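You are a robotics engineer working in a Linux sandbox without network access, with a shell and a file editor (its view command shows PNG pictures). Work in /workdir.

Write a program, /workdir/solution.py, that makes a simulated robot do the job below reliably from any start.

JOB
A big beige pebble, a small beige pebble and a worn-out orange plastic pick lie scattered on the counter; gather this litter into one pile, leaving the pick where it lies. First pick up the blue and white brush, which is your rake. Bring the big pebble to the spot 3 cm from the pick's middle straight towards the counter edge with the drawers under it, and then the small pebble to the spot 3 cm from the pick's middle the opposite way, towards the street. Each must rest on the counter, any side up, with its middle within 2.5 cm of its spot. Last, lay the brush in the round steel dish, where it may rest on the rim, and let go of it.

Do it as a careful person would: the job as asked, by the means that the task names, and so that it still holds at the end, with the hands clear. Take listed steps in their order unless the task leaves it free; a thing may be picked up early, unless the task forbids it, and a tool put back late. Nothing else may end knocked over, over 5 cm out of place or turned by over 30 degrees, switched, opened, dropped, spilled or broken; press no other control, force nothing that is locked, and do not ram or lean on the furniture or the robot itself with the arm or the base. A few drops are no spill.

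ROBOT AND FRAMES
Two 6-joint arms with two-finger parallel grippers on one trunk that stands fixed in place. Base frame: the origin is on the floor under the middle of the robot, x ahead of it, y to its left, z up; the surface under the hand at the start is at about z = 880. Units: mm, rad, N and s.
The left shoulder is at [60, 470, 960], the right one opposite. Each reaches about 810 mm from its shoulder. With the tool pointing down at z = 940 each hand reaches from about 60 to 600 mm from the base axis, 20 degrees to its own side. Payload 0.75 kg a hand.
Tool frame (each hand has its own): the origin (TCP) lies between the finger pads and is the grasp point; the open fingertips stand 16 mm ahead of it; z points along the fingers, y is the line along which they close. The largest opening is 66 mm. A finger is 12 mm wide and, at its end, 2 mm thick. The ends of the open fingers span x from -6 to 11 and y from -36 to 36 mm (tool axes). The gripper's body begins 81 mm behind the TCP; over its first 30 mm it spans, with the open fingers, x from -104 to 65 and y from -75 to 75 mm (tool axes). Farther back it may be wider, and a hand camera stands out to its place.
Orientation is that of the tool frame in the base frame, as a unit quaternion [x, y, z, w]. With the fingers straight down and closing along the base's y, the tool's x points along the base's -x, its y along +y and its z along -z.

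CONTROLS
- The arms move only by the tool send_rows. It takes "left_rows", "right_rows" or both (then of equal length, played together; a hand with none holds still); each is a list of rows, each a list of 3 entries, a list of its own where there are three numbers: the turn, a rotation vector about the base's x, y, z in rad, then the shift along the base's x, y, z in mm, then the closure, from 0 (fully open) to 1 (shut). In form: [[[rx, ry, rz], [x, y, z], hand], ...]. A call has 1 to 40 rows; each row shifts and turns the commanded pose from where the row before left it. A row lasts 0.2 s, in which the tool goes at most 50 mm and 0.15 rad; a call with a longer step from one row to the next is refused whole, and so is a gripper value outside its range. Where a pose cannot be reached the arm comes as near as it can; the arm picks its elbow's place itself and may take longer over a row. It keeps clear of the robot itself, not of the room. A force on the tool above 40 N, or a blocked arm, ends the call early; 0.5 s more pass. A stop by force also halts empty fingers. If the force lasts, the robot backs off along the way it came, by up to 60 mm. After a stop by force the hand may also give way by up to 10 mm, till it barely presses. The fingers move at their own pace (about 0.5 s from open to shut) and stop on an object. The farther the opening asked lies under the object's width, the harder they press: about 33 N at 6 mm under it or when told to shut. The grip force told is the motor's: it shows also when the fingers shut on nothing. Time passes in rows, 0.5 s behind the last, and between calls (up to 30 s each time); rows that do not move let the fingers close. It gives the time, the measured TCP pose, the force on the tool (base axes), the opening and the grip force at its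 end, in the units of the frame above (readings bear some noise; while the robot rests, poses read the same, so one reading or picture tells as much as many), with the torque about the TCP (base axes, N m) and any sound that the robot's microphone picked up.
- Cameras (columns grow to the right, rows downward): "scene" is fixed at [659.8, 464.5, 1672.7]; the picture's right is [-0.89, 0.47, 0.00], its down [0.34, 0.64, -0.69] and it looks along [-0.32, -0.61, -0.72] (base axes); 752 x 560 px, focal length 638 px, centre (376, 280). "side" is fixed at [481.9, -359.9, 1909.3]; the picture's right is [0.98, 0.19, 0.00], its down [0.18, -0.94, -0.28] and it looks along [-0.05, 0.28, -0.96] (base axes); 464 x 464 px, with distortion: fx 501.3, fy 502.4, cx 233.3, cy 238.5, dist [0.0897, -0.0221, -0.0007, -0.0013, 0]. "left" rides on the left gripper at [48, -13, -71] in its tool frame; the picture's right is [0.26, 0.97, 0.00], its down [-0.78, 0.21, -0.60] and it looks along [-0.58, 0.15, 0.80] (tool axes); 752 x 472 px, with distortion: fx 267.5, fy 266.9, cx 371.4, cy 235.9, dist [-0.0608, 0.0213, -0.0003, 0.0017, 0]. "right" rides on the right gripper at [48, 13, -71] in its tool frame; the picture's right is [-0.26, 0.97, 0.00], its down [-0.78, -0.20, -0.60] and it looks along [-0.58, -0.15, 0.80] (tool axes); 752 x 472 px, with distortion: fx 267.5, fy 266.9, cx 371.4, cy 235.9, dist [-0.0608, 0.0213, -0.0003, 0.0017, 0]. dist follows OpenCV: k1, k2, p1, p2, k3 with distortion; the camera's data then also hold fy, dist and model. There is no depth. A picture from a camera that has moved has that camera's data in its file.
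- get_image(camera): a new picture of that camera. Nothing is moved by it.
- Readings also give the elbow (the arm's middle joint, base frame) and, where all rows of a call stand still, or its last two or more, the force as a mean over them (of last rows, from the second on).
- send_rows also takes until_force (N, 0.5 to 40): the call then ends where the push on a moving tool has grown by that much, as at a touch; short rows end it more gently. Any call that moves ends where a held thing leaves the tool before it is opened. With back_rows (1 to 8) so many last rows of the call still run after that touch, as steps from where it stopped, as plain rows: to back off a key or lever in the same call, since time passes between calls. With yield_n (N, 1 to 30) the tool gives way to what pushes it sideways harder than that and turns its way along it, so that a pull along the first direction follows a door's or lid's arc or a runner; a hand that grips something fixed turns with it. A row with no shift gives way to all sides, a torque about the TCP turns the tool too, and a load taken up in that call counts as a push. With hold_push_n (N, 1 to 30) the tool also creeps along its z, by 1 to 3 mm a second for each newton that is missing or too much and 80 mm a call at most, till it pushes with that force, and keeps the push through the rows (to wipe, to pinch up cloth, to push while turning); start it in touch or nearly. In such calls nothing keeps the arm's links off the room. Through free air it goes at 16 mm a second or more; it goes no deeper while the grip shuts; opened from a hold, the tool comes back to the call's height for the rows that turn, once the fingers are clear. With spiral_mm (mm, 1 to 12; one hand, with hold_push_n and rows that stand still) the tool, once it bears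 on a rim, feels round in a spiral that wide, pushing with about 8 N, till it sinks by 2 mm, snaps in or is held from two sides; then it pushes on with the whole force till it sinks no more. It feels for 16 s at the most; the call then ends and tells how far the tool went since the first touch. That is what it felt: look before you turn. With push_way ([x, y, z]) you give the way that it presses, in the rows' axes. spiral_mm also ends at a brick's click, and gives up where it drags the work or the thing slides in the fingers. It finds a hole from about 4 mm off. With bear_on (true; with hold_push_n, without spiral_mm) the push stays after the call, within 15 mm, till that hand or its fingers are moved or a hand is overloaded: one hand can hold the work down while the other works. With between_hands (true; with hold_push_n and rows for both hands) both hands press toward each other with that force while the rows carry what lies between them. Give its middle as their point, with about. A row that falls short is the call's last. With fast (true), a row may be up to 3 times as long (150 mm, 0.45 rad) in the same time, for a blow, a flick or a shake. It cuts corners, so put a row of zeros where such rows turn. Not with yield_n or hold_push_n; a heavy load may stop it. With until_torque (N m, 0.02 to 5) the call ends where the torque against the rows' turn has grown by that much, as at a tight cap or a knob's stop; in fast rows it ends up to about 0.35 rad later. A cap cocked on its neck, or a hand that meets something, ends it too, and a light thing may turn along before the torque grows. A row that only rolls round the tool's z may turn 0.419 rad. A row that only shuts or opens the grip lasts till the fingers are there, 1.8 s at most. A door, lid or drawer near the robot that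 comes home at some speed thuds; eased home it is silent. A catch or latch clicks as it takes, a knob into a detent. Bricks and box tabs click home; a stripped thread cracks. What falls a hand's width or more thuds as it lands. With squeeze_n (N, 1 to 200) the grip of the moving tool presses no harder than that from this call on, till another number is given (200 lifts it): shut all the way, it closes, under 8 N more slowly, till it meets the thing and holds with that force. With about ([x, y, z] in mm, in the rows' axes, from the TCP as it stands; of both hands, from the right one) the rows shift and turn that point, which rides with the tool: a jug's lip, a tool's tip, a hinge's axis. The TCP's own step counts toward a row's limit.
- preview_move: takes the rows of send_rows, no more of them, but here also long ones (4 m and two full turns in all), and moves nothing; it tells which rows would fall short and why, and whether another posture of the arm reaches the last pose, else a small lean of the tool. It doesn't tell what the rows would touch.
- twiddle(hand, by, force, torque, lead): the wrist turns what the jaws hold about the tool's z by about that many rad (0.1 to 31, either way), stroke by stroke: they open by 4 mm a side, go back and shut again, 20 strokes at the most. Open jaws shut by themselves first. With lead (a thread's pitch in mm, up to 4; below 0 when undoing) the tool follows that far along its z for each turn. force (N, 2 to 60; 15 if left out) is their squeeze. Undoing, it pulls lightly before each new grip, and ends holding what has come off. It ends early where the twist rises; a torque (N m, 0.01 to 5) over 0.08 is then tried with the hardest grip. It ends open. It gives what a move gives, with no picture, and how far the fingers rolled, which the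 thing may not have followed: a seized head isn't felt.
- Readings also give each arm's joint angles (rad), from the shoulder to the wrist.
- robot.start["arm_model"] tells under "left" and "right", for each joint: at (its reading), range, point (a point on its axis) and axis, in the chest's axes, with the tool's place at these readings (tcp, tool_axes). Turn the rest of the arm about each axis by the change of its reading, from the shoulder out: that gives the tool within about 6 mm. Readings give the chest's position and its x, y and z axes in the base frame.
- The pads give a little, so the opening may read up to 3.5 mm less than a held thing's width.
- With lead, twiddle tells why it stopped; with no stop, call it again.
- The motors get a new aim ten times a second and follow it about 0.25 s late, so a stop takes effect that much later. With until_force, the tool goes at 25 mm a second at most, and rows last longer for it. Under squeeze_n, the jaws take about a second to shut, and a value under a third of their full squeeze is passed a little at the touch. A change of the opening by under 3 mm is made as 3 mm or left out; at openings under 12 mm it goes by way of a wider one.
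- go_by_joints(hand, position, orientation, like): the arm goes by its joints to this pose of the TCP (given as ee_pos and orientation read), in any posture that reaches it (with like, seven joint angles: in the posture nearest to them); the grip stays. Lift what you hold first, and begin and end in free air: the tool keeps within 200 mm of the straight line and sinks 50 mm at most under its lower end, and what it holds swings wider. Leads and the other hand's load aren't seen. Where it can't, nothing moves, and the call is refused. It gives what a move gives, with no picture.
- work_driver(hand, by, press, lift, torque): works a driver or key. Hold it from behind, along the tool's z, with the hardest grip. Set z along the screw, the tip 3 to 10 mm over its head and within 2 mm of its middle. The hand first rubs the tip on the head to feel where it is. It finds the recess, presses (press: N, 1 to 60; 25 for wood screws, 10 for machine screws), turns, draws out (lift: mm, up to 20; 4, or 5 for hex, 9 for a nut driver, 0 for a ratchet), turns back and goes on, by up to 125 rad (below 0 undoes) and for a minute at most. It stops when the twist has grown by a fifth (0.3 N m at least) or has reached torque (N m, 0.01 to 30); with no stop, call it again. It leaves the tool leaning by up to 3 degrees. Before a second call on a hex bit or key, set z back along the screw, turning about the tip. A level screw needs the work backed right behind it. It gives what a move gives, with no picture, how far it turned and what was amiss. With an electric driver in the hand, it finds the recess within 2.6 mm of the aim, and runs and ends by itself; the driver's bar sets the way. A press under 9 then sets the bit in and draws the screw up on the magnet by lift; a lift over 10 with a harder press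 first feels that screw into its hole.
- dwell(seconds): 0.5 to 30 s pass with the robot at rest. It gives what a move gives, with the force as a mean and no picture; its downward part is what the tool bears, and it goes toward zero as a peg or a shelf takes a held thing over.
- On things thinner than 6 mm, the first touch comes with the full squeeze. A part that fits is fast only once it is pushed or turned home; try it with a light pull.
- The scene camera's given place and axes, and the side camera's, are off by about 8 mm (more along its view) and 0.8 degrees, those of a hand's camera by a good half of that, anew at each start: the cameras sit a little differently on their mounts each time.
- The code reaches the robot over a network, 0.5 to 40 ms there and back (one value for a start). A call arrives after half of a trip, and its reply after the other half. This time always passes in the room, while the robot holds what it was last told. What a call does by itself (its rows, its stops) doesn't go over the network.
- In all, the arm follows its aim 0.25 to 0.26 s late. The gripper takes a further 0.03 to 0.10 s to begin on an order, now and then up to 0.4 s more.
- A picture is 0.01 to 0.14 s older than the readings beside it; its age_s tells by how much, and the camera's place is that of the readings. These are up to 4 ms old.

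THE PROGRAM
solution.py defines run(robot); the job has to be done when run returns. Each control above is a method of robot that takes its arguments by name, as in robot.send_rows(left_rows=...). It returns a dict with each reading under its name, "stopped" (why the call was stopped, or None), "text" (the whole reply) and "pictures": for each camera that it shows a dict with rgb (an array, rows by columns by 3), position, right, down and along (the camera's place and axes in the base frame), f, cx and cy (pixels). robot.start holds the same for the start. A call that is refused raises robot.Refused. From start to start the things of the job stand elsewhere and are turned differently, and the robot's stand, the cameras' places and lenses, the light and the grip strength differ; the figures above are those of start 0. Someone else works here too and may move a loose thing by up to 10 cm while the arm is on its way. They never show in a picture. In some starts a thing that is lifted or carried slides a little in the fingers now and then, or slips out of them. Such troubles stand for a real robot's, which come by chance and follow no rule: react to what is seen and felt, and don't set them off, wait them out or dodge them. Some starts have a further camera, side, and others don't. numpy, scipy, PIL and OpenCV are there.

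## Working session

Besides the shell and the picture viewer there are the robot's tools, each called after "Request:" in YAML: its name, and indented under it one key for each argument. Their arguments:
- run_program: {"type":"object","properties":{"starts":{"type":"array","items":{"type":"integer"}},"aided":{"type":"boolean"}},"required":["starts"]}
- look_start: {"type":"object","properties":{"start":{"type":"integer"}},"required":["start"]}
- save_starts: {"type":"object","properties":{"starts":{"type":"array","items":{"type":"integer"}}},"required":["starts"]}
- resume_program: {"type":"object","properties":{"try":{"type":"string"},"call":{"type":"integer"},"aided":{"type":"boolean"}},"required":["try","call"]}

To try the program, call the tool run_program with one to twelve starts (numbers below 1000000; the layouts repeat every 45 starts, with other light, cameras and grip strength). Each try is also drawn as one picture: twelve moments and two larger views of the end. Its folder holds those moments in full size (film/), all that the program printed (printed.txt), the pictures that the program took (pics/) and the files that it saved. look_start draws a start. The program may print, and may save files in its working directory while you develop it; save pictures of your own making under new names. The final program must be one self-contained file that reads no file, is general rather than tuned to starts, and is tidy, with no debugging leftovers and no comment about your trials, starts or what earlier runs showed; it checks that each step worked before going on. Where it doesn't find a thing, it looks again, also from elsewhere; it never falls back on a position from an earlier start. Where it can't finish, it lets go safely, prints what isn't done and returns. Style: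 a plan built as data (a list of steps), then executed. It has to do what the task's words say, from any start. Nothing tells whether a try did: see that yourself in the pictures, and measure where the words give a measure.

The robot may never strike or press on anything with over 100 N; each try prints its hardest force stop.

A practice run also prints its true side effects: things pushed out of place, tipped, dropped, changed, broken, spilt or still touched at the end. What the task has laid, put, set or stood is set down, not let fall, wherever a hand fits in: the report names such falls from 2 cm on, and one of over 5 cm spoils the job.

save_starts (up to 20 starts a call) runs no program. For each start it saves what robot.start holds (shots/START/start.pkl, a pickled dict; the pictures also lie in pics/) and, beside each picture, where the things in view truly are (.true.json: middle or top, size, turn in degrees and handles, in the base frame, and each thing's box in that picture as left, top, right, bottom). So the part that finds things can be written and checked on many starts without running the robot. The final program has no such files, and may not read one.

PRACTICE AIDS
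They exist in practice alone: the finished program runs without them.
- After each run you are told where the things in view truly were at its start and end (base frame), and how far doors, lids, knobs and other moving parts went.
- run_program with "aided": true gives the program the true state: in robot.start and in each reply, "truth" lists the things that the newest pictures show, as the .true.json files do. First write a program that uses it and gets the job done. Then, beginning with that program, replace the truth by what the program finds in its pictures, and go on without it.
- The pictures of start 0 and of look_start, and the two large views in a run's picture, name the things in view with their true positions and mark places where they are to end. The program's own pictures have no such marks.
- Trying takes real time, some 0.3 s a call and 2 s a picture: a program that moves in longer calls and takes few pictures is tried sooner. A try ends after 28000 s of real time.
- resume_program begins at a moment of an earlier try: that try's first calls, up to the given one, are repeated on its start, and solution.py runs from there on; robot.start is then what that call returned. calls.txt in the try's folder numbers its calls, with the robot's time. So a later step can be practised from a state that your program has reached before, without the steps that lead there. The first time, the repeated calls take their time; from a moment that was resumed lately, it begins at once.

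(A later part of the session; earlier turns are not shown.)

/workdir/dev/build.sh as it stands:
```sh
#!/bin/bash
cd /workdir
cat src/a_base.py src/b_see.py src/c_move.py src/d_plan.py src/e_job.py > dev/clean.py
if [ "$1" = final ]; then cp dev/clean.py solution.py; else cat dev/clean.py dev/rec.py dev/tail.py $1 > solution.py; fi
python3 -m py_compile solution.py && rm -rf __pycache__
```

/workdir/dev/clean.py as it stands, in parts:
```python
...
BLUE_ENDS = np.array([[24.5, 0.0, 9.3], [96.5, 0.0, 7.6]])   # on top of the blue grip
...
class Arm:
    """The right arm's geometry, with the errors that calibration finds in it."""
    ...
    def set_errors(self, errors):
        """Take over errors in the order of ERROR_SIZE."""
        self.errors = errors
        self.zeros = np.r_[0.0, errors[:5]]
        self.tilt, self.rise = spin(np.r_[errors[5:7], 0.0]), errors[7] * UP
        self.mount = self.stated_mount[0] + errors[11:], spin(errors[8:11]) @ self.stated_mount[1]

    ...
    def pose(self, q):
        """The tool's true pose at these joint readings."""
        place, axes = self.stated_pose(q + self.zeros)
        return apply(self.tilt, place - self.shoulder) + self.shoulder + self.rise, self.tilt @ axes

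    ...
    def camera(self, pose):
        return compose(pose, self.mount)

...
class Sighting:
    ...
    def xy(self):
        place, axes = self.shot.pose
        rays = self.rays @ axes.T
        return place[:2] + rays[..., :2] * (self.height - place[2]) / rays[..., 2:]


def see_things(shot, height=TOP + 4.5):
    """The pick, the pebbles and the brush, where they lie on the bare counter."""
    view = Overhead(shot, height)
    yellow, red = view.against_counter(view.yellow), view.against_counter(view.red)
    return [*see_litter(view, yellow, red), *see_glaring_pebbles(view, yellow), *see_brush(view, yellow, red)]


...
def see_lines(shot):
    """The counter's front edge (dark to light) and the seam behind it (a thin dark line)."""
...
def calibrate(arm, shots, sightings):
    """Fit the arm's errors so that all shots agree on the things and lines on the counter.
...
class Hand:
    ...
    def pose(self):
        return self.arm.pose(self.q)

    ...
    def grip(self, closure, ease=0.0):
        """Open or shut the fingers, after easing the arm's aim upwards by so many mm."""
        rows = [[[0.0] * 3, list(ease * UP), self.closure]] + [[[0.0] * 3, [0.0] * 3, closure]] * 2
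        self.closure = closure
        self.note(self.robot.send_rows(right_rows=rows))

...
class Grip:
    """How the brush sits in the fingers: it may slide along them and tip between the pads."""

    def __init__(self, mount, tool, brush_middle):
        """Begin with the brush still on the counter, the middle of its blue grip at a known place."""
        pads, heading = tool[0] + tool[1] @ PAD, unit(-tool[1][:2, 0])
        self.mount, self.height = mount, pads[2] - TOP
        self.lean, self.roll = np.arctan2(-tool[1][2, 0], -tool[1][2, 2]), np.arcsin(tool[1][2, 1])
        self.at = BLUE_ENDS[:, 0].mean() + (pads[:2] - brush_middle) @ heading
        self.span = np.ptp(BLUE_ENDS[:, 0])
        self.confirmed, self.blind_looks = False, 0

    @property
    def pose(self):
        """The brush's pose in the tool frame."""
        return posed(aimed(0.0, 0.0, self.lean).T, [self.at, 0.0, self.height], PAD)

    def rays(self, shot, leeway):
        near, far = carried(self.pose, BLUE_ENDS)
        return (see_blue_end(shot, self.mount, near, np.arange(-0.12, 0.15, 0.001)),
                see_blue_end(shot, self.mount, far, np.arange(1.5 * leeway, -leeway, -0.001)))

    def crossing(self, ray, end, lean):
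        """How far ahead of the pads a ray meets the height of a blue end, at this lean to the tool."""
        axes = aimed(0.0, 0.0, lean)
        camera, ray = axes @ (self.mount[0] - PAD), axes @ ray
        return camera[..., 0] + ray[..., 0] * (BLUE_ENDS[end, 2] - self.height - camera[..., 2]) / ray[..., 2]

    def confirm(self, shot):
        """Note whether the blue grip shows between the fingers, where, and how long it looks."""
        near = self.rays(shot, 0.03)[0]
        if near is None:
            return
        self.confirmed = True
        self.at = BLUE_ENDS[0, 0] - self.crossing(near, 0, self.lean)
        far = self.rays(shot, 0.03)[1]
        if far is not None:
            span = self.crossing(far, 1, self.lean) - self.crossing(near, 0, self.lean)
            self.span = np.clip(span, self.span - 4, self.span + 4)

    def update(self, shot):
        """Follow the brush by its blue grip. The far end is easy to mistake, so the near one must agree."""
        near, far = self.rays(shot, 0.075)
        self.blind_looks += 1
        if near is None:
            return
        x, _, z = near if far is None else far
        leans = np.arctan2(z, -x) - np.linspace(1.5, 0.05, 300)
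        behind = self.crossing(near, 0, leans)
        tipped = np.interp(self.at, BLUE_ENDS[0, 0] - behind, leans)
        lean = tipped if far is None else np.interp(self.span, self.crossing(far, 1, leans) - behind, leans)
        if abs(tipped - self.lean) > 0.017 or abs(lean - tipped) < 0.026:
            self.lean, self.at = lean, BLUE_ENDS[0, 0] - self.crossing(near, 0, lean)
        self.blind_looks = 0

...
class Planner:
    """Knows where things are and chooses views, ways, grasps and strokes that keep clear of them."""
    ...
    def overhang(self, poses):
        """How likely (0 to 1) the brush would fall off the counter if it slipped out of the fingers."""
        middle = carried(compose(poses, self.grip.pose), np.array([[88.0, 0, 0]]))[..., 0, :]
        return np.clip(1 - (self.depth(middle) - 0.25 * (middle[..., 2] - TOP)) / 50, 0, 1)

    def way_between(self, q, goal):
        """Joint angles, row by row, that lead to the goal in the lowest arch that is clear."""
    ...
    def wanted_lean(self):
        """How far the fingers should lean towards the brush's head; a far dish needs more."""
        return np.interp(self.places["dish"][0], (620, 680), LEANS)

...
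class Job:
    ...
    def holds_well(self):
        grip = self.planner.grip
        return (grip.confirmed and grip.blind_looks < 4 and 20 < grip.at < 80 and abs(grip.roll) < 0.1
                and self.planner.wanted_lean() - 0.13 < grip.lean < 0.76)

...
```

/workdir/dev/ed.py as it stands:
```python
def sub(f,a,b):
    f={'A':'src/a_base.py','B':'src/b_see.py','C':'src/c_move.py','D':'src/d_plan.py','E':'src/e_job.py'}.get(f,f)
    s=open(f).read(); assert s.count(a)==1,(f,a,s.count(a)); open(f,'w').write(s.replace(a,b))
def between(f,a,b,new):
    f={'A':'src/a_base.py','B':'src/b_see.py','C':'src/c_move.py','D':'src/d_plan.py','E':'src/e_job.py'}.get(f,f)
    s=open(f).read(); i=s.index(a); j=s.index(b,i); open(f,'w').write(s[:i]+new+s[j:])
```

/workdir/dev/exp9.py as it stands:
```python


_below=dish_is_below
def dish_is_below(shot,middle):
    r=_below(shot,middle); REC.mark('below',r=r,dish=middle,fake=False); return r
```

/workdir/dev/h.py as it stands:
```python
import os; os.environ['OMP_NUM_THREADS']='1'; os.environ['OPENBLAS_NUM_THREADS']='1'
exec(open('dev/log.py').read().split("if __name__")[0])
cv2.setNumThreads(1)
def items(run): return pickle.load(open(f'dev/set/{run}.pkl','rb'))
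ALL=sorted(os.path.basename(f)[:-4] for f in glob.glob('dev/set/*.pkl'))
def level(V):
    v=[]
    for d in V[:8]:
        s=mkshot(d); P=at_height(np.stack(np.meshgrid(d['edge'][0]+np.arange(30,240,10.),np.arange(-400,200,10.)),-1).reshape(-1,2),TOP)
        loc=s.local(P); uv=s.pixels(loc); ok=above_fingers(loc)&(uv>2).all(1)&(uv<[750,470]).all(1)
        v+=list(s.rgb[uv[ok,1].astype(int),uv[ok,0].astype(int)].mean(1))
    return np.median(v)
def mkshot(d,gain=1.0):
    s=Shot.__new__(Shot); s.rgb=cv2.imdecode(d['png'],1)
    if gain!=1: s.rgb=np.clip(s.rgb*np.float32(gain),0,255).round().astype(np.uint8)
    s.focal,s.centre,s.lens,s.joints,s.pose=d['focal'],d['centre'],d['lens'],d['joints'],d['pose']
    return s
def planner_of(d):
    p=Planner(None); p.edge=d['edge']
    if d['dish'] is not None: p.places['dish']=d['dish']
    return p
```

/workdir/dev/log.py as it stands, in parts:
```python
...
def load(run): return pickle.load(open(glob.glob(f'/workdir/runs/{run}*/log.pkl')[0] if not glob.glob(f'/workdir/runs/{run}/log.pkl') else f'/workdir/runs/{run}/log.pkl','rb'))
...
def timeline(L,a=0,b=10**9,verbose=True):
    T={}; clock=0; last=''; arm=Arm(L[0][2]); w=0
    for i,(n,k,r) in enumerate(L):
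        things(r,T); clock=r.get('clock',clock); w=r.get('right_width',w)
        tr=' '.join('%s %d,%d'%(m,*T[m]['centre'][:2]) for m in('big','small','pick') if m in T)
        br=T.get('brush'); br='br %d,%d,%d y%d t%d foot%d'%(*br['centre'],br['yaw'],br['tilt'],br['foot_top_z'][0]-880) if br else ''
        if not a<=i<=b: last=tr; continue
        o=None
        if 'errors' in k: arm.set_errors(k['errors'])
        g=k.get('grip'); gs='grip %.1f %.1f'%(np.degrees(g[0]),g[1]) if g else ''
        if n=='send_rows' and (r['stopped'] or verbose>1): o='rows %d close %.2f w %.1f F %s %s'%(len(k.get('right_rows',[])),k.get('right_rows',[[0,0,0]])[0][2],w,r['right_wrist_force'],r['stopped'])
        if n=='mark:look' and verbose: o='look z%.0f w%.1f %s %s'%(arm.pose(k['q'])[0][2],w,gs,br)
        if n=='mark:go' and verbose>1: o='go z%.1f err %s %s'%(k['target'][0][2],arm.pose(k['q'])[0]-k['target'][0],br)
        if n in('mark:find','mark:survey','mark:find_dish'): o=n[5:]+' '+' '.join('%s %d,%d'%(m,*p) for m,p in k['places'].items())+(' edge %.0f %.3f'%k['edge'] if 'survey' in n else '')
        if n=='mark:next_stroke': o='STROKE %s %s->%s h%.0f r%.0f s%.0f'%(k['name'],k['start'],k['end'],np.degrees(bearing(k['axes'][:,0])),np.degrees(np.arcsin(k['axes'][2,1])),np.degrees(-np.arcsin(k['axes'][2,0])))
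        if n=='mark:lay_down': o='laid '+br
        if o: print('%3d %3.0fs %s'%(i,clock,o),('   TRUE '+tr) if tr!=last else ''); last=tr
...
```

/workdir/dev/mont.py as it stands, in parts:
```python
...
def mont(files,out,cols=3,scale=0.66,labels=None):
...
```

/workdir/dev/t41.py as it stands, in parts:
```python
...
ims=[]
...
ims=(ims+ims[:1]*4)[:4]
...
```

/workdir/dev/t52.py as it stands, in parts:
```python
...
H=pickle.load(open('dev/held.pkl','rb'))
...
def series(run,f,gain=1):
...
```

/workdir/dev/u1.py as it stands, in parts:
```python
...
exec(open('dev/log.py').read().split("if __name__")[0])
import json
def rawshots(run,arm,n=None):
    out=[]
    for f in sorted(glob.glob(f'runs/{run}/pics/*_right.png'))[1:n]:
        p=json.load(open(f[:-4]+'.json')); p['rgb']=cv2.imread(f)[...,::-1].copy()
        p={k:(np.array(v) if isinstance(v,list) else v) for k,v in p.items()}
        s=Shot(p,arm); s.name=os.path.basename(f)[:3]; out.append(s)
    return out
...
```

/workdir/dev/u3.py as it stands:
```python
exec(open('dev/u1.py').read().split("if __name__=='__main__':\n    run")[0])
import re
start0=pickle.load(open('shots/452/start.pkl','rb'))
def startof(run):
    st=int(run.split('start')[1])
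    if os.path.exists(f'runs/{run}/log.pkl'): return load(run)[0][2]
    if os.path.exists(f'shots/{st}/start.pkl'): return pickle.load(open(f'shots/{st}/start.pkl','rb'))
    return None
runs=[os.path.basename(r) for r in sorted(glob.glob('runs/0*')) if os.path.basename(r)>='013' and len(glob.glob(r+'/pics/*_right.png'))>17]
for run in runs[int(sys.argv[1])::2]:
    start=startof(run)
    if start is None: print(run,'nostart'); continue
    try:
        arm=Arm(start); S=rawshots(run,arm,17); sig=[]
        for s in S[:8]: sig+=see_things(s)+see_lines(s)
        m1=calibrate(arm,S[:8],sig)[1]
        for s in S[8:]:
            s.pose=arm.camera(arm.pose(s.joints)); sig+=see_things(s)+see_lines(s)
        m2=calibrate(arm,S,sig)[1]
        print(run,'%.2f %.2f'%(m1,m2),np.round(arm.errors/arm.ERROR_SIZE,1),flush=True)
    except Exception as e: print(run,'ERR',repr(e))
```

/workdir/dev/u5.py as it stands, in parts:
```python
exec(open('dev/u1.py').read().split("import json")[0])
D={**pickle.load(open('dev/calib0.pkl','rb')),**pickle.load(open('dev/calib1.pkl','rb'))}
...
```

View /workdir/view/a.png

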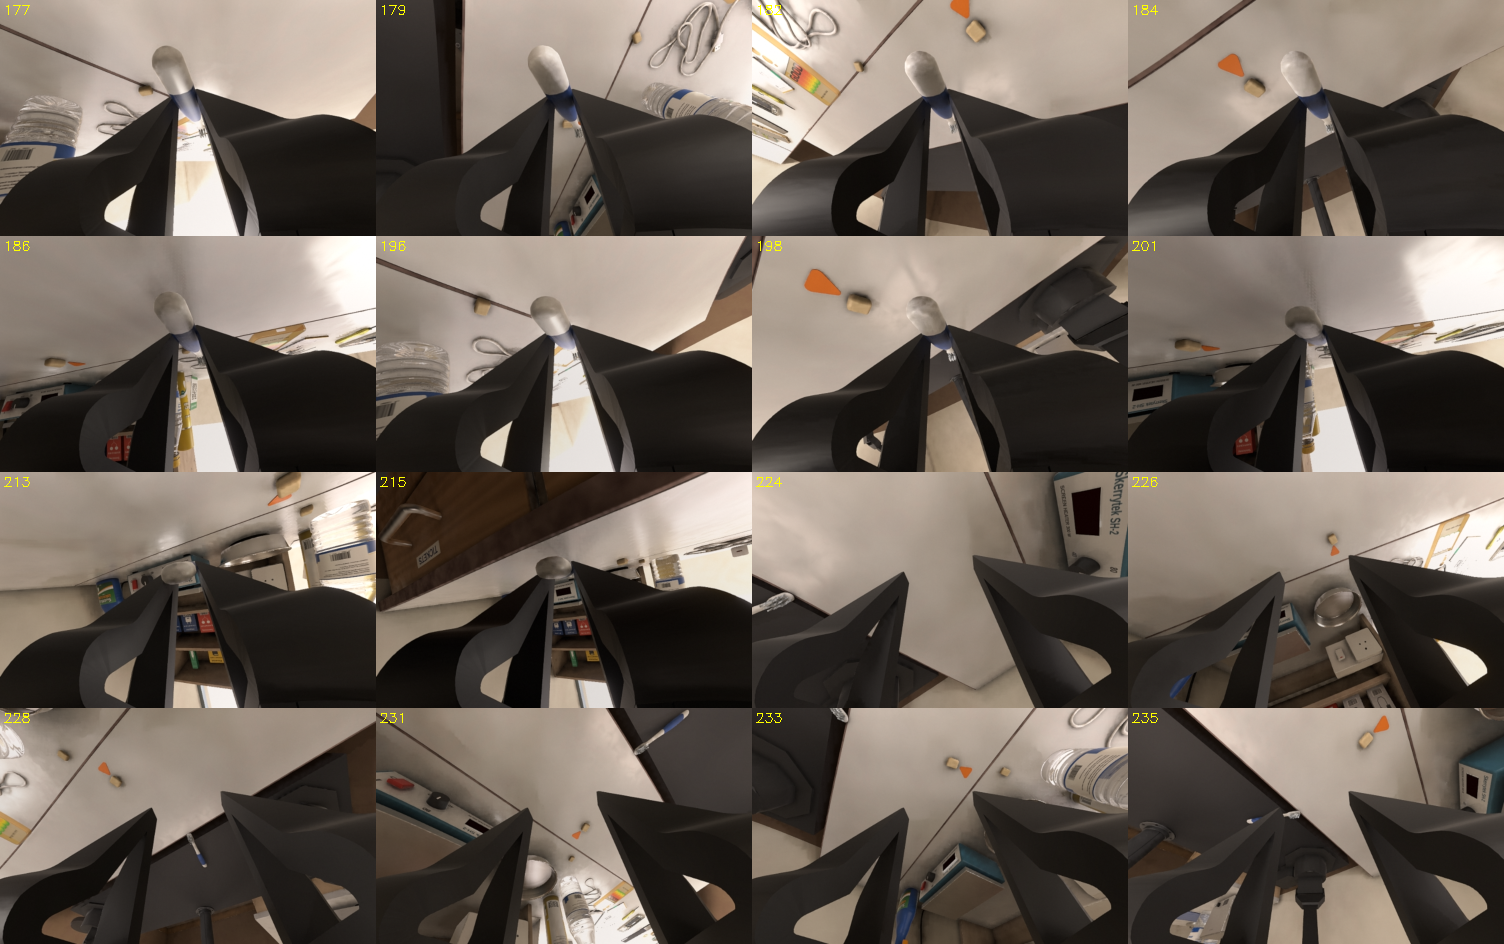

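```bash
cd /workdir; cat > dev/u8.py <<'E'
exec(open('dev/u3.py').read().split("runs=[")[0])
run='027_start473'
start=startof(run); arm=Arm(start); S=rawshots(run,arm,54); sig=[]
for s in S[:8]: sig+=see_things(s)+see_lines(s)
calibrate(arm,S[:8],sig)
for s in S[8:16]:
    s.pose=arm.camera(arm.pose(s.joints)); sig+=see_things(s)+see_lines(s)
calibrate(arm,S[:16],sig)
g=None; place=None; ims=[];labs=[]
for s in S[16:53]:
    s.pose=arm.camera(arm.pose(s.joints)); p,ax=arm.pose(s.joints)
    tl=np.degrees(np.arctan2(-ax[2,0],-ax[2,2]))
    if g is None:
        if p[2]<905: g=Grip(arm.mount,(p,ax),place); g.confirm(s); print(s.name,'grasp',np.degrees(g.lean),g.at,g.height,g.span)
        else:
            b=[x for x in see_things(s) if x.kind=='brush' and x.whole and x.xy[0]<520]
            if b: place=b[0].xy
        continue
    near,far=g.rays(s,0.075); g.update(s)
    print(s.name,np.round(p),'tool lean %.0f'%tl,'near',near is not None,'far',far is not None,'lean %.1f at %.1f blind %d'%(np.degrees(g.lean),g.at,g.blind_looks))
    ims.append(cv2.resize(s.rgb[60:300,250:450,::-1],None,fx=1,fy=1)); labs.append(s.name)
mont(ims[-16:],'view/a.png',8,1.0,labs[-16:])
E
python3 dev/u8.py; cat dev/t54.py; cat dev/mkheld.py
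```

```text
063 grasp 5.0433050123802134 41.50484854088285 4.5626887478897515 73.5542095403315
066 [ 380. -289.  952.] tool lean 4 near True far True lean 5.0 at 41.5 blind 0
068 [ 379. -289.  914.] tool lean 5 near True far True lean 5.0 at 41.5 blind 0
078 [ 354. -301.  977.] tool lean -6 near False far False lean 5.0 at 41.5 blind 1
080 [ 381. -285.  957.] tool lean 27 near False far False lean 5.0 at 41.5 blind 2
086 [ 383. -285.  898.] tool lean 27 near True far False lean 28.7 at 41.5 blind 0
090 [343. -33. 987.] tool lean 6 near True far True lean 28.2 at 41.4 blind 0
092 [307.  42. 936.] tool lean 23 near True far True lean 28.2 at 41.5 blind 0
102 [381. -59. 960.] tool lean 17 near True far True lean 28.3 at 41.4 blind 0
105 [ 398. -176.  977.] tool lean 5 near True far True lean 28.3 at 41.5 blind 0
107 [311.  16. 934.] tool lean 23 near True far True lean 28.3 at 41.6 blind 0
119 [ 367. -135. 1015.] tool lean 17 near True far True lean 28.5 at 42.0 blind 0
121 [ 397. -191.  978.] tool lean 5 near True far True lean 31.2 at 41.8 blind 0
124 [310. -36. 932.] tool lean 26 near True far True lean 33.3 at 41.6 blind 0
135 [ 346. -180.  962.] tool lean 17 near True far True lean 33.3 at 41.6 blind 0
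137 [ 276. -196.  934.] tool lean 28 near True far True lean 37.8 at 41.1 blind 0
147 [ 385. -140.  980.] tool lean 29 near True far True lean 37.9 at 41.3 blind 0
149 [445.  40. 961.] tool lean 40 near True far True lean 37.9 at 41.5 blind 0
152 [503. -98. 932.] tool lean 33 near True far True lean 37.9 at 41.5 blind 0
163 [401.  54. 973.] tool lean 40 near True far True lean 37.9 at 41.5 blind 0
165 [331.  40. 936.] tool lean 33 near True far True lean 38.0 at 41.8 blind 0
177 [407. -15. 962.] tool lean 29 near True far True lean 38.1 at 42.1 blind 0
179 [ 344.  -98. 1050.] tool lean -5 near True far True lean 38.2 at 42.2 blind 0
182 [ 421. -166. 1021.] tool lean 5 near True far True lean 41.2 at 42.0 blind 0
184 [ 442. -243.  978.] tool lean 17 near True far True lean 41.3 at 42.0 blind 0
186 [354.  26. 933.] tool lean 36 near True far True lean 43.9 at 42.0 blind 0
196 [437. -15. 979.] tool lean 28 near True far True lean 47.1 at 43.0 blind 0
198 [ 415. -245.  980.] tool lean 29 near True far True lean 47.1 at 43.0 blind 0
201 [350. -41. 933.] tool lean 42 near True far False lean 51.6 at 43.0 blind 0
213 [ 348. -266.  953.] tool lean 55 near True far True lean 51.6 at 43.0 blind 0
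215 [ 216. -221.  915.] tool lean 53 near False far False lean 51.6 at 43.0 blind 1
224 [ 378. -296.  980.] tool lean -5 near False far False lean 51.6 at 43.0 blind 2
226 [ 351. -269. 1097.] tool lean 6 near False far False lean 51.6 at 43.0 blind 3
exec(open('dev/t52.py').read().split("if __name__")[0])
score(None,1,True); score(None,1.8,False)
D=[]
for run in H:
    if len(H[run])<3: continue
    A=series(run,None); B=series(run,None,1.8); o=np.degrees([d['grip'][0] for d in H[run]])
    D.append((run,np.abs(A[:,1]-o).max().round(1),np.abs(B[:,1]-A[:,1]).max().round(1)))
print([(a[1:].replace('start',''),float(b),float(c)) for a,b,c in D if b>1 or c>2])
exec(open('dev/log.py').read().split("if __name__")[0])
out={}
for d in sorted(glob.glob('runs/01[2-9]_*/log.pkl')+glob.glob('runs/02*_*/log.pkl')):
    run=d.split('/')[1]; L=load(run)
    try: SH=shots(L)
    except Exception as e: continue
    T={}; truth={}
    for i,(n,k,r) in enumerate(L):
        things(r,T); truth[i]=T.get('brush')
    V=[]; prev=None
    for i,s,st in SH:
        if st and st['grip']:
            s.rgb=s.rgb[120:320,300:440].copy(); s.centre=s.centre-[300,120]
            first=L[i-1][0]=='send_rows' and L[i-1][1]['right_rows'][0][2]<1 and L[i-1][1]['right_rows'][-1][2]==1
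            V.append(dict(i=i,shot=vars(s),grip=st['grip'],first=first,truth=truth[i]))
    out[run]=V
pickle.dump(out,open('dev/held.pkl','wb')); print(len(out),sum(map(len,out.values())))
```

View /workdir/view/a.png

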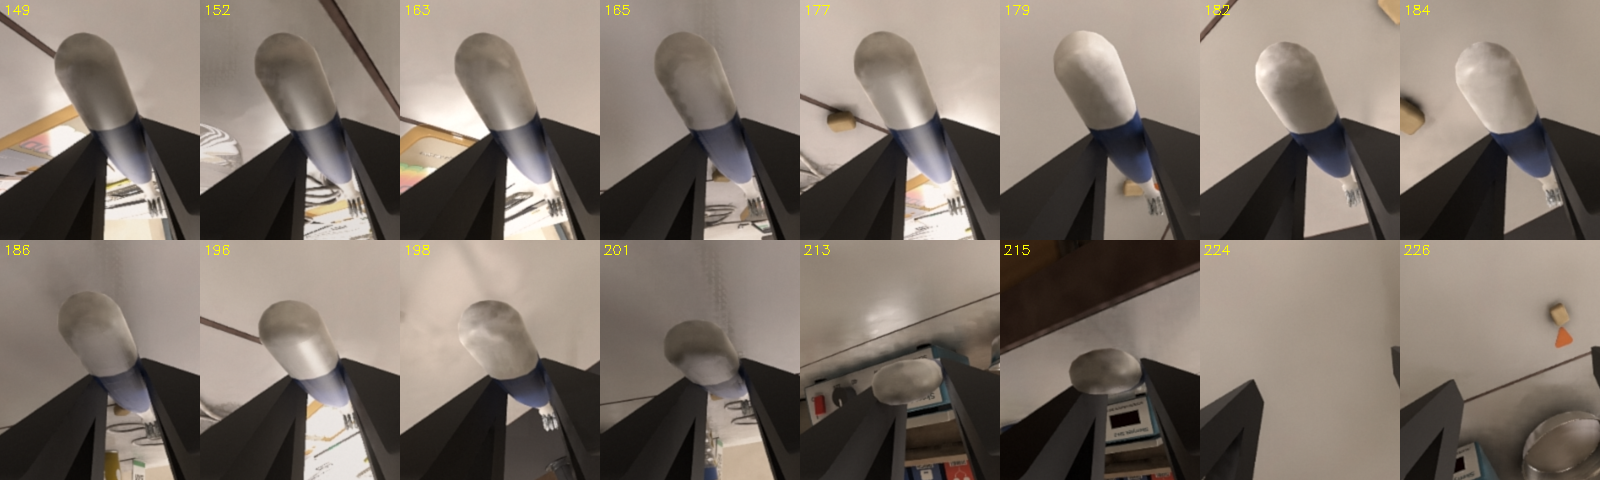

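```bash
cd /workdir; sed -i "s/^    if g is None:/    if s.name=='078': g=None\n    if g is None:/" dev/u8.py; python3 dev/u8.py | tail -12
cat > dev/u9.py <<'E'
exec(open('dev/u1.py').read().split("import json")[0])
tot=np.zeros(3); rows=[]
for d in sorted(glob.glob('runs/015_*/log.pkl')+glob.glob('runs/02*_*/log.pkl')):
    run=d.split('/')[1]; L=load(run); arm=Arm(L[0][2]); P=Planner(arm); P.headroom=0
    prev=None; acc={'travel':[0,0],'go':[0,0]}; jumps=[]
    for n,k,r in L:
        if 'q' not in k: continue
        if prev is not None and k['grip'] and prev['grip'] and n in('mark:look','mark:go'):
            arm.set_errors(k['errors']); P.edge=k['edge']; P.places=k['places']
            g=Grip.__new__(Grip); g.lean,g.at,g.height,g.span=prev['grip']; P.grip=g
            if n=='mark:look': jumps.append((k['grip'][1]-prev['grip'][1],np.degrees(k['grip'][0]-prev['grip'][0])))
            if np.abs(k['q']-prev['q']).max()>0.003:
                path=P.way_between(prev['q'],k['q']) if n=='mark:look' else np.linspace(prev['q'],k['q'],5)
                o=P.overhang(arm.pose(path)); a=acc['travel' if n=='mark:look' else 'go']; a[0]+=len(o); a[1]+=(o>0.75).sum()
        prev=k
    j=np.array(jumps) if jumps else np.zeros((1,2))
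    print(run[1:].replace('start',''),acc['travel'],acc['go'],'dat %.0f %.0f dlean %.0f %.0f'%(j[:,0].min(),j[:,0].max(),j[:,1].min(),j[:,1].max()),flush=True)
    rows.append(acc['travel']+acc['go'])
print(np.sum(rows,0))
E
python3 dev/u9.py
```

```text
177 [407. -15. 962.] tool lean 29 near True far True lean 37.4 at 39.3 blind 0
179 [ 344.  -98. 1050.] tool lean -5 near True far True lean 37.5 at 39.4 blind 0
182 [ 421. -166. 1021.] tool lean 5 near True far True lean 40.6 at 38.5 blind 0
184 [ 442. -243.  978.] tool lean 17 near True far True lean 40.7 at 38.6 blind 0
186 [354.  26. 933.] tool lean 36 near True far True lean 43.4 at 38.0 blind 0
196 [437. -15. 979.] tool lean 28 near True far True lean 46.5 at 37.9 blind 0
198 [ 415. -245.  980.] tool lean 29 near True far True lean 46.5 at 37.9 blind 0
201 [350. -41. 933.] tool lean 42 near True far False lean 53.2 at 37.9 blind 0
213 [ 348. -266.  953.] tool lean 55 near True far True lean 49.4 at -25.3 blind 0
215 [ 216. -221.  915.] tool lean 53 near False far True lean 49.4 at -25.3 blind 1
224 [ 378. -296.  980.] tool lean -5 near False far False lean 49.4 at -25.3 blind 2
226 [ 351. -269. 1097.] tool lean 6 near False far False lean 49.4 at -25.3 blind 3
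15_0 [491, np.int64(8)] [460, np.int64(0)] dat -0 1 dlean -2 0
15_14 [209, np.int64(0)] [240, np.int64(0)] dat -0 0 dlean -0 0
15_18 [258, np.int64(0)] [260, np.int64(0)] dat -0 0 dlean -0 0
15_21 [304, np.int64(0)] [380, np.int64(0)] dat -1 1 dlean -1 4
15_22 [343, np.int64(4)] [315, np.int64(22)] dat -1 2 dlean -0 4
15_24 [210, np.int64(0)] [220, np.int64(0)] dat -1 2 dlean -0 7
15_25 [204, np.int64(0)] [290, np.int64(0)] dat -0 0 dlean -0 0
15_27 [279, np.int64(0)] [305, np.int64(0)] dat -0 0 dlean -0 0
15_30 [322, np.int64(6)] [245, np.int64(29)] dat -0 0 dlean -1 0
15_31 [279, np.int64(3)] [210, np.int64(0)] dat -0 0 dlean -0 3
15_32 [268, np.int64(21)] [215, np.int64(45)] dat -0 1 dlean -0 0
15_34 [131, np.int64(14)] [215, np.int64(62)] dat -0 0 dlean -0 0
20_229 [382, np.int64(0)] [440, np.int64(0)] dat -1 2 dlean -0 9
20_231 [363, np.int64(1)] [425, np.int64(2)] dat -0 0 dlean -0 0
20_235 [386, np.int64(25)] [300, np.int64(31)] dat -2 0 dlean -0 5
20_236 [354, np.int64(0)] [320, np.int64(0)] dat -2 5 dlean -0 14
20_237 [236, np.int64(4)] [195, np.int64(17)] dat -0 0 dlean -0 0
20_238 [310, np.int64(6)] [380, np.int64(36)] dat -0 0 dlean -4 0
20_240 [0, 0] [0, 0] dat 0 0 dlean 0 0
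20_241 [275, np.int64(0)] [250, np.int64(0)] dat -0 0 dlean -0 0
20_244 [1735, np.int64(1)] [930, np.int64(3)] dat -2 3 dlean -4 6
20_248 [508, np.int64(8)] [390, np.int64(0)] dat -1 2 dlean -1 6
22_240 [512, np.int64(1)] [315, np.int64(8)] dat -2 1 dlean -0 7
22_244 [278, np.int64(0)] [220, np.int64(0)] dat -0 0 dlean -1 0
22_40 [295, np.int64(1)] [280, np.int64(4)] dat -1 1 dlean -0 5
22_416 [304, np.int64(0)] [270, np.int64(0)] dat -0 1 dlean -0 4
26_450 [306, np.int64(1)] [390, np.int64(2)] dat -1 1 dlean -2 4
26_452 [209, np.int64(5)] [185, np.int64(40)] dat -5 1 dlean -0 9
26_454 [453, np.int64(0)] [460, np.int64(0)] dat -1 15 dlean -2 14
26_456 [346, np.int64(1)] [435, np.int64(1)] dat -1 2 dlean -0 9
[10550   110  9540   302]
```

```bash
cd /workdir; python3 - <<'E'
exec(open('dev/ed.py').read())
sub('D','''    """How the brush sits in the fingers: it may slide along them and tip between the pads."""

''','''    """How the brush sits in the fingers: it may slide along them and tip between the pads."""

    # From this lean on, the brush's tail hides the blue grip from the camera. A brush that
    # hangs steeper still meets the counter head first, which turns it back in the pads.
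    END_ON = 0.85
    LONGEST_SLIDE = 20.0     # between two looks; more is taken for a misreading

''')
sub('D','''        if near is None:
            return
        x, _, z''','''        if near is None or self.lean >= self.END_ON:
            return
        x, _, z''')
sub('D','''        if abs(tipped - self.lean) > 0.017 or abs(lean - tipped) < 0.026:
            self.lean, self.at = lean, BLUE_ENDS[0, 0] - self.crossing(near, 0, lean)
''','''        at = BLUE_ENDS[0, 0] - self.crossing(near, 0, lean)
        if abs(at - self.at) > self.LONGEST_SLIDE or lean > self.END_ON:
            lean, at = min(tipped, self.END_ON), self.at
        if abs(tipped - self.lean) > 0.017 or abs(lean - tipped) < 0.026:
            self.lean, self.at = lean, at
''')
sub('E','''        grip = self.planner.grip
        return (grip.confirmed and grip.blind_looks < 4 and 20 < grip.at < 80 and abs(grip.roll) < 0.1
                and self.planner.wanted_lean() - 0.13 < grip.lean < 0.76)''','''        grip, wanted = self.planner.grip, self.planner.wanted_lean()
        return (grip.confirmed and grip.blind_looks < 4 and 20 < grip.at < 80 and abs(grip.roll) < 0.1
                and wanted - 0.13 < grip.lean < min(wanted + 0.22, 0.76))''')
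E
dev/build.sh dev/exp9.py; python3 dev/u8.py | tail -9; cat dev/t52.py | head -40; python3 dev/t54.py
```

```text
184 [ 442. -243.  978.] tool lean 17 near True far True lean 40.7 at 38.6 blind 0
186 [354.  26. 933.] tool lean 36 near True far True lean 43.4 at 38.0 blind 0
196 [437. -15. 979.] tool lean 28 near True far True lean 46.5 at 37.9 blind 0
198 [ 415. -245.  980.] tool lean 29 near True far True lean 46.5 at 37.9 blind 0
201 [350. -41. 933.] tool lean 42 near True far False lean 48.7 at 37.9 blind 0
213 [ 348. -266.  953.] tool lean 55 near True far True lean 48.7 at 37.9 blind 1
215 [ 216. -221.  915.] tool lean 53 near False far False lean 48.7 at 37.9 blind 2
224 [ 378. -296.  980.] tool lean -5 near False far False lean 48.7 at 37.9 blind 3
226 [ 351. -269. 1097.] tool lean 6 near False far False lean 48.7 at 37.9 blind 4
exec(open('dev/h.py').read())
H=pickle.load(open('dev/held.pkl','rb'))
def far_new(shot,mount,expected,angles,lo=-8,hi=2.5,db=0.06,dr=1.15,rank=1,sig=1.0):
    x, y, z = expected - mount[0]
    reach, pitch = np.hypot(x, z), np.arctan2(z, -x) + angles
    across = np.arange(lo, hi, 0.5)
    strip = np.stack(np.broadcast_arrays(-np.cos(pitch)[:, None], (y + across) / reach, np.sin(pitch)[:, None]), -1)
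    u, v = np.moveaxis(shot.pixels(reach * strip @ mount[1]).astype(np.float32), -1, 0)
    red, _, blue = ndimage.gaussian_filter(cv2.remap(shot.rgb, u, v, cv2.INTER_LINEAR).astype(float), (3, sig, 0)).T
    ends, lanes = 12 + np.gradient(red - 0.5 * blue, axis=1)[:, 12:-12].argmax(1), np.arange(len(across))
    blueness = (blue - red) / (blue + red + 20)
    ok = (blueness[lanes, ends - 12] > blueness[lanes, ends + 12] + db) & (red[lanes, ends + 12] > dr * red[lanes, ends - 12])
    if ok.sum() < 3: return None
    end = np.sort(ends[ok])[-1-rank]
    return np.array([-np.cos(pitch[end]), 0.0, np.sin(pitch[end])])
def mk(d,gain=1):
    s=Shot.__new__(Shot); vars(s).update(d['shot'])
    if gain!=1: s.rgb=np.clip(s.rgb*float(gain),0,255).astype(np.uint8)
    return s
def series(run,f,gain=1):
    out=[]; g=None
    for d in H[run]:
        s=mk(d,gain)
        if g is None or d['first'] or d['grip'][2]!=g.height:
            g=Grip.__new__(Grip); g.mount=s.mount; g.lean,g.at,g.height,g.span=d['grip']; g.span=72.; g.blind_looks=0; g.confirmed=False
            if f:
                def rays(shot,leeway,g=g):
                    near,far=carried(g.pose,BLUE_ENDS)
                    return see_blue_end(shot,g.mount,near,np.arange(-0.12,0.15,0.001)),f(shot,g.mount,far,np.arange(1.5*leeway,-leeway,-0.001))
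                g.rays=rays
            g.confirm(s); out.append((d['i'],np.degrees(g.lean),g.at,2,g.span)); continue
        g.update(s); out.append((d['i'],np.degrees(g.lean),g.at,g.blind_looks>0,g.span))
    return np.array(out,float)
def score(f,gain=1,show=False):
    J=[];B=[];SP=[];bad=[]
    for run in H:
        if len(H[run])<3: continue
        A=series(run,f,gain); m=A[1:,3]!=2; dj=np.diff(A[:,1])[m]; J+=list(dj); B+=list(A[A[:,3]!=2,3]); SP+=list(A[A[:,3]==2,4])
        bad+=[(run[1:].replace('start',''),int(i),round(float(x),1)) for i,x in zip(A[1:,0][m],dj) if abs(x)>1.5]
    J=np.abs(J); print('jump p50 %.2f p90 %.2f p97 %.2f n>1.5: %d blind %.3f'%(*np.percentile(J,[50,90,97]),(J>1.5).sum(),np.mean(B)),'span',np.percentile(SP,[0,10,50,90,100]),'unset',sum(s==72 for s in SP))
jump p50 0.07 p90 0.78 p97 3.53 n>1.5: 95 blind 0.007 span [70.5 71.3 72.4 75.1 76. ] unset 7
[('12_12', 76, 9.4), ('12_12', 183, 2.9), ('12_12', 188, 2.3), ('12_12', 235, 2.4), ('12_29', 162, 2.1), ('12_29', 242, 2.4), ('12_29', 246, 5.5), ('12_33', 81, 5.6), ('12_33', 86, 2.9), ('12_33', 104, 4.4), ('12_33', 136, 2.6), ('12_33', 194, 3.7), ('12_33', 224, 7.1), ('12_35', 107, 2.9), ('12_35', 189, 2.0), ('12_35', 264, 3.4), ('12_35', 309, 2.1), ('12_35', 332, 2.4), ('12_35', 344, 2.5), ('12_44', 221, 2.1), ('12_44', 226, 4.2), ('12_44', 247, 4.1), ('12_44', 252, 5.5), ('12_44', 384, 4.1), ('12_44', 439, -2.9), ('12_44', 465, 3.8), ('12_64', 216, 1.6), ('12_64', 259, 2.3), ('12_64', 263, 2.7), ('12_64', 267, 6.5), ('12_7', 130, 3.0), ('12_7', 231, 3.0), ('12_7', 334, 2.7), ('12_7', 364, 3.2), ('12_7', 475, 1.5), ('12_7', 479, 3.0), ('13_28', 117, -3.0), ('13_38', 201, -2.2), ('14_13', 206, 4.4), ('15_0', 134, -2.4), ('15_21', 103, 3.6), ('15_21', 123, 3.7), ('15_21', 154, 1.6), ('15_21',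 209, 3.1), ('15_21', 232, 3.0), ('15_21', 351, 2.3), ('15_21', 355, 2.0), ('15_22', 88, 1.8), ('15_22', 115, 2.8), ('15_22', 146, 2.3), ('15_22', 173, 4.3), ('15_22', 198, 2.4), ('15_22', 203, 4.0), ('15_22', 307, 2.7), ('15_24', 126, 6.8), ('15_24', 183, 7.3), ('15_24', 188, 2.2), ('15_24', 206, 2.3), ('15_24', 210, 3.9), ('15_31', 106, 2.1), ('15_31', 230, 2.9), ('18_14', 84, -2.3), ('18_3', 122, -3.5), ('19_3', 85, -4.7), ('20_229', 103, 2.1), ('20_229', 161, 8.6), ('20_229', 374, 2.3), ('20_229', 409, 6.0), ('20_235', 92, 4.1), ('20_235', 97, 2.4), ('20_235', 119, 4.8), ('20_235', 146, 2.4), ('20_235', 154, 2.4), ('20_235', 215, 2.7), ('20_235', 320, 2.8), ('20_236', 98, 14.2), ('20_236', 106, 3.9), ('20_236', 132, 2.0), ('20_236', 222, 3.2), ('20_236', 245, 5.8), ('20_236', 272, 3.3), ('20_236', 311, 4.9), ('20_236', 370, 3.2), ('20_238', 114, -3.5), ('20_238', 271, -2.3), ('20_244', 764, -1.5), ('20_248', 114, 3.6), ('20_248', 135, 2.3), ('20_248', 265, 4.1), ('20_248', 268, 4.3), ('20_248', 271, 6.4), ('20_248', 376, 2.6), ('20_248', 381, 2.0), ('20_248', 399, 2.2), ('20_248', 411, 2.4)]
jump p50 0.17 p90 1.33 p97 4.63 n>1.5: 105 blind 0.013 span [68.  70.4 71.6 74.1 76. ] unset 11
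[('12_12', 9.4, 0.3), ('12_33', 0.1, 8.1), ('12_49', 1.0, 3.5), ('12_64', 6.5, 8.7), ('12_7', 0.2, 9.0), ('13_38', 0.1, 8.3), ('14_15', 10.2, 2.9), ('15_0', 0.5, 4.5), ('15_21', 0.1, 3.7), ('15_22', 0.1, 7.4), ('15_27', 0.1, 2.3), ('20_229', 0.2, 12.9), ('20_235', 0.2, 3.9), ('20_236', 2.9, 12.6), ('20_244', 8.8, 0.8), ('20_248', 2.6, 0.6)]
```

```bash
cd /workdir; cat > dev/u10.py <<'E'
exec(open('dev/t52.py').read().split("if __name__")[0])
old={}; exec(open('dev/final_v3.py').read(),old); new=Grip.update
for gain in (1,1.8):
  for run in H:
    if len(H[run])<3: continue
    Grip.update=new; A=series(run,None,gain); Grip.update=old['Grip'].update; B=series(run,None,gain)
    d=np.abs(A[:,1:3]-B[:,1:3])
    if d.max()>0.5:
        k=np.where(d.max(1)>0.5)[0]; print(gain,run,len(k),[(int(A[i,0]),*np.round(A[i,1:3],1).tolist(),*np.round(B[i,1:3],1).tolist()) for i in k[:3]])
E
python3 dev/u10.py
```

```text
1 020_start236 1 [(132, 48.7, 49.4, 51.6, 52.8)]
1 020_start248 5 [(284, 48.7, 47.6, 51.3, 49.8), (287, 48.7, 47.6, 51.0, 49.2), (292, 48.7, 47.6, 54.6, 49.2)]
1.8 012_start33 8 [(104, 47.7, 45.5, 52.4, 54.5), (109, 47.3, 45.5, 51.9, 54.5), (127, 46.9, 45.5, 52.4, 57.3)]
1.8 012_start64 3 [(259, 38.7, 44.8, 49.5, 58.3), (263, 48.6, 54.1, 49.5, 58.3), (267, 48.7, 54.1, 48.3, 47.9)]
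1.8 012_start7 3 [(285, 37.4, 38.5, 38.1, 38.5), (364, 47.5, 41.7, 49.9, 44.7), (386, 47.0, 41.7, 49.5, 44.7)]
1.8 015_start21 10 [(154, 40.5, 41.2, 50.7, 55.6), (159, 41.4, 42.3, 50.7, 55.6), (179, 40.3, 41.2, 50.7, 55.6)]
1.8 015_start22 3 [(198, 48.7, 41.6, 50.3, 43.2), (203, 48.7, 41.6, 45.7, 35.4), (225, 48.7, 41.6, 45.7, 37.8)]
1.8 020_start236 4 [(101, 36.2, 40.9, 35.7, 40.9), (311, 48.7, 40.3, 53.6, 43.6), (329, 48.7, 40.3, 53.6, 43.6)]
1.8 020_start248 6 [(281, 47.9, 46.7, 48.8, 48.0), (284, 48.7, 46.7, 57.6, 79.5), (287, 48.7, 46.7, 57.6, 79.5)]
```

Request:
run_program:
  starts: [473,454]
  aided: true

```text
start 473: the program ran to its end; ended at 415 s after 250 calls; force stops 0; side effects: none; picture: runs/029_start473/film.png
truly, at the start (base frame, mm): board brush middle [322.0, -310.0, 888.0], turned -148.0 degrees; pebble middle [445.0, 18.0, 885.0], turned 33.0 degrees; repair counter middle [636.0, 176.0, 441.0], turned -90.0 degrees; pebble middle [531.0, 43.0, 884.0], turned -84.0 degrees; steel parts dish middle [626.0, -216.0, 901.0], turned -176.0 degrees; orange opening pick middle [458.0, -184.0, 880.0], turned -90.0 degrees; tool drawer middle [417.0, -13.0, 761.0], slid to 0.0 (shut 0.0, open 340.0); lid middle [605.0, -78.0, 1090.0], turned 180.0 degrees; yellowed printed case middle [574.0, 154.0, 885.0], turned -91.0 degrees; cleaning alcohol bottle middle [605.0, -78.0, 986.0], turned 180.0 degrees; white usb cable middle [623.0, 50.0, 885.0]; heater temperature dial middle [546.0, -460.0, 917.0], turned to 0.0 degrees (shut -135.0, open 135.0); usb cable plug middle [681.0, 64.0, 884.0], turned -128.0 degrees; lid middle [700.0, -72.0, 1070.0], turned 180.0 degrees; silver foil battery middle [625.0, 249.0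, 885.0], turned -109.0 degrees; contact cleaner can middle [700.0, -72.0, 977.0], turned 180.0 degrees
truly, at the end (base frame, mm): board brush middle [594.0, -214.0, 922.0], turned -5.0 degrees; pebble middle [429.0, -183.0, 885.0], turned 18.0 degrees; repair counter middle [636.0, 176.0, 441.0], turned -90.0 degrees; pebble middle [497.0, -186.0, 884.0], turned -30.0 degrees; steel parts dish middle [626.0, -216.0, 901.0], turned -176.0 degrees; orange opening pick middle [458.0, -184.0, 880.0], turned -90.0 degrees; lid middle [605.0, -78.0, 1090.0], turned 180.0 degrees; cleaning alcohol bottle middle [605.0, -78.0, 986.0], turned 180.0 degrees; heater temperature dial middle [546.0, -460.0, 917.0], turned to 0.0 degrees (shut -135.0, open 135.0); heater switch middle [550.0, -508.0, 918.0], turned to -9.0 degrees (shut -9.0, open 9.0)
truly, parts that move: tool drawer slides from 0 (shut) to 340 (open) mm: 0 at the start, 0 to 0 on the way, 0 at the end; heater temperature dial turns from -135 (shut) to 135 (open) degrees: 0 at the start, 0 to 0 on the way, 0 at the end; heater switch turns from -9 (shut) to 9 (open) degrees: -9 at the start, -9 to -9 on the way, -9 at the end; screen cleaner trigger turns from 0 (shut) to 20 (open) degrees: -0 at the start, -0 to -0 on the way, -0 at the end; ticket drawer slides from 0 (shut) to 340 (open) mm: 0 at the start, 0 to 0 on the way, 0 at the end; hutch socket switch turns from -8 (shut) to 8 (open) degrees: -8 at the start, -8 to -8 on the way, -8 at the end; battery drawer slides from 0 (shut) to 340 (open) mm: 0 at the start, 0 to 0 on the way, 0 at the end
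Both pebbles lie by the pick and the brush lies in the dish.

start 454: the program ran to its end; ended at 412 s after 264 calls; force stops 0; side effects: none; picture: runs/029_start454/film.png
truly, at the start (base frame, mm): board brush middle [299.0, -268.0, 888.0], turned -130.0 degrees; pebble middle [425.0, 137.0, 885.0], turned -11.0 degrees; repair counter middle [636.0, 176.0, 441.0], turned -90.0 degrees; pebble middle [377.0, 124.0, 884.0], turned 100.0 degrees; steel parts dish middle [664.0, -200.0, 901.0], turned 91.0 degrees; orange opening pick middle [422.0, -154.0, 880.0], turned -90.0 degrees; lid middle [605.0, -78.0, 1090.0], turned 180.0 degrees; cleaning alcohol bottle middle [605.0, -78.0, 986.0], turned -180.0 degrees; yellowed printed case middle [574.0, 154.0, 885.0], turned -91.0 degrees; heater temperature dial middle [546.0, -460.0, 917.0], turned to 0.0 degrees (shut -135.0, open 135.0); tool drawer middle [417.0, -13.0, 761.0], slid to 0.0 (shut 0.0, open 340.0); screen heater middle [625.0, -435.0, 926.0], turned -90.0 degrees; heater switch middle [550.0, -508.0, 918.0], turned to -9.0 degrees (shut -9.0, open 9.0); white usb cable middle [623.0, 50.0, 885.0]; lid middle [700.0, -72.0, 1070.0], turned 180.0 degrees; contact cleaner can middle [700.0, -72.0, 977.0], turned 180.0 degrees
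truly, at the end (base frame, mm): board brush middle [621.0, -200.0, 924.0], turned 0.0 degrees; pebble middle [394.0, -158.0, 885.0], turned 106.0 degrees; repair counter middle [636.0, 176.0, 441.0], turned -90.0 degrees; pebble middle [461.0, -154.0, 884.0], turned 149.0 degrees; steel parts dish middle [664.0, -200.0, 901.0], turned 91.0 degrees; orange opening pick middle [422.0, -154.0, 880.0], turned -90.0 degrees; lid middle [605.0, -78.0, 1090.0], turned 180.0 degrees; cleaning alcohol bottle middle [605.0, -78.0, 986.0], turned -180.0 degrees; heater temperature dial middle [546.0, -460.0, 917.0], turned to 0.0 degrees (shut -135.0, open 135.0); screen heater middle [625.0, -435.0, 926.0], turned -90.0 degrees; heater switch middle [550.0, -508.0, 918.0], turned to -9.0 degrees (shut -9.0, open 9.0); lid middle [700.0, -72.0, 1070.0], turned 180.0 degrees; contact cleaner can middle [700.0, -72.0, 977.0], turned 180.0 degrees; ticket drawer middle [416.0, -465.0, 752.0], slid to 0.0 (shut 0.0, open 340.0); tool drawer middle [417.0, -13.0, 761.0], slid to 0.0 (shut 0.0, open 340.0); hutch socket switch middle [760.0, -257.0, 985.0], turned to -8.0 degrees (shut -8.0, open 8.0)
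truly, parts that move: heater temperature dial turns from -135 (shut) to 135 (open) degrees: 0 at the start, 0 to 0 on the way, 0 at the end; tool drawer slides from 0 (shut) to 340 (open) mm: 0 at the start, 0 to 0 on the way, 0 at the end; heater switch turns from -9 (shut) to 9 (open) degrees: -9 at the start, -9 to -9 on the way, -9 at the end; ticket drawer slides from 0 (shut) to 340 (open) mm: 0 at the start, 0 to 0 on the way, 0 at the end; hutch socket switch turns from -8 (shut) to 8 (open) degrees: -8 at the start, -8 to -8 on the way, -8 at the end; screen cleaner trigger turns from 0 (shut) to 20 (open) degrees: -0 at the start, -0 to -0 on the way, -0 at the end; battery drawer slides from 0 (shut) to 340 (open) mm: 0 at the start, 0 to 0 on the way, 0 at the end
Trying again: the brush has slipped out of the fingers.
Both pebbles lie by the pick and the brush lies in the dish.
```

```bash
cd /workdir; dev/build.sh final; cp solution.py dev/final_v4.py; rm -rf src_v4; cp -r src src_v4; awk 'length>110' solution.py
```

```text
(no output)
```

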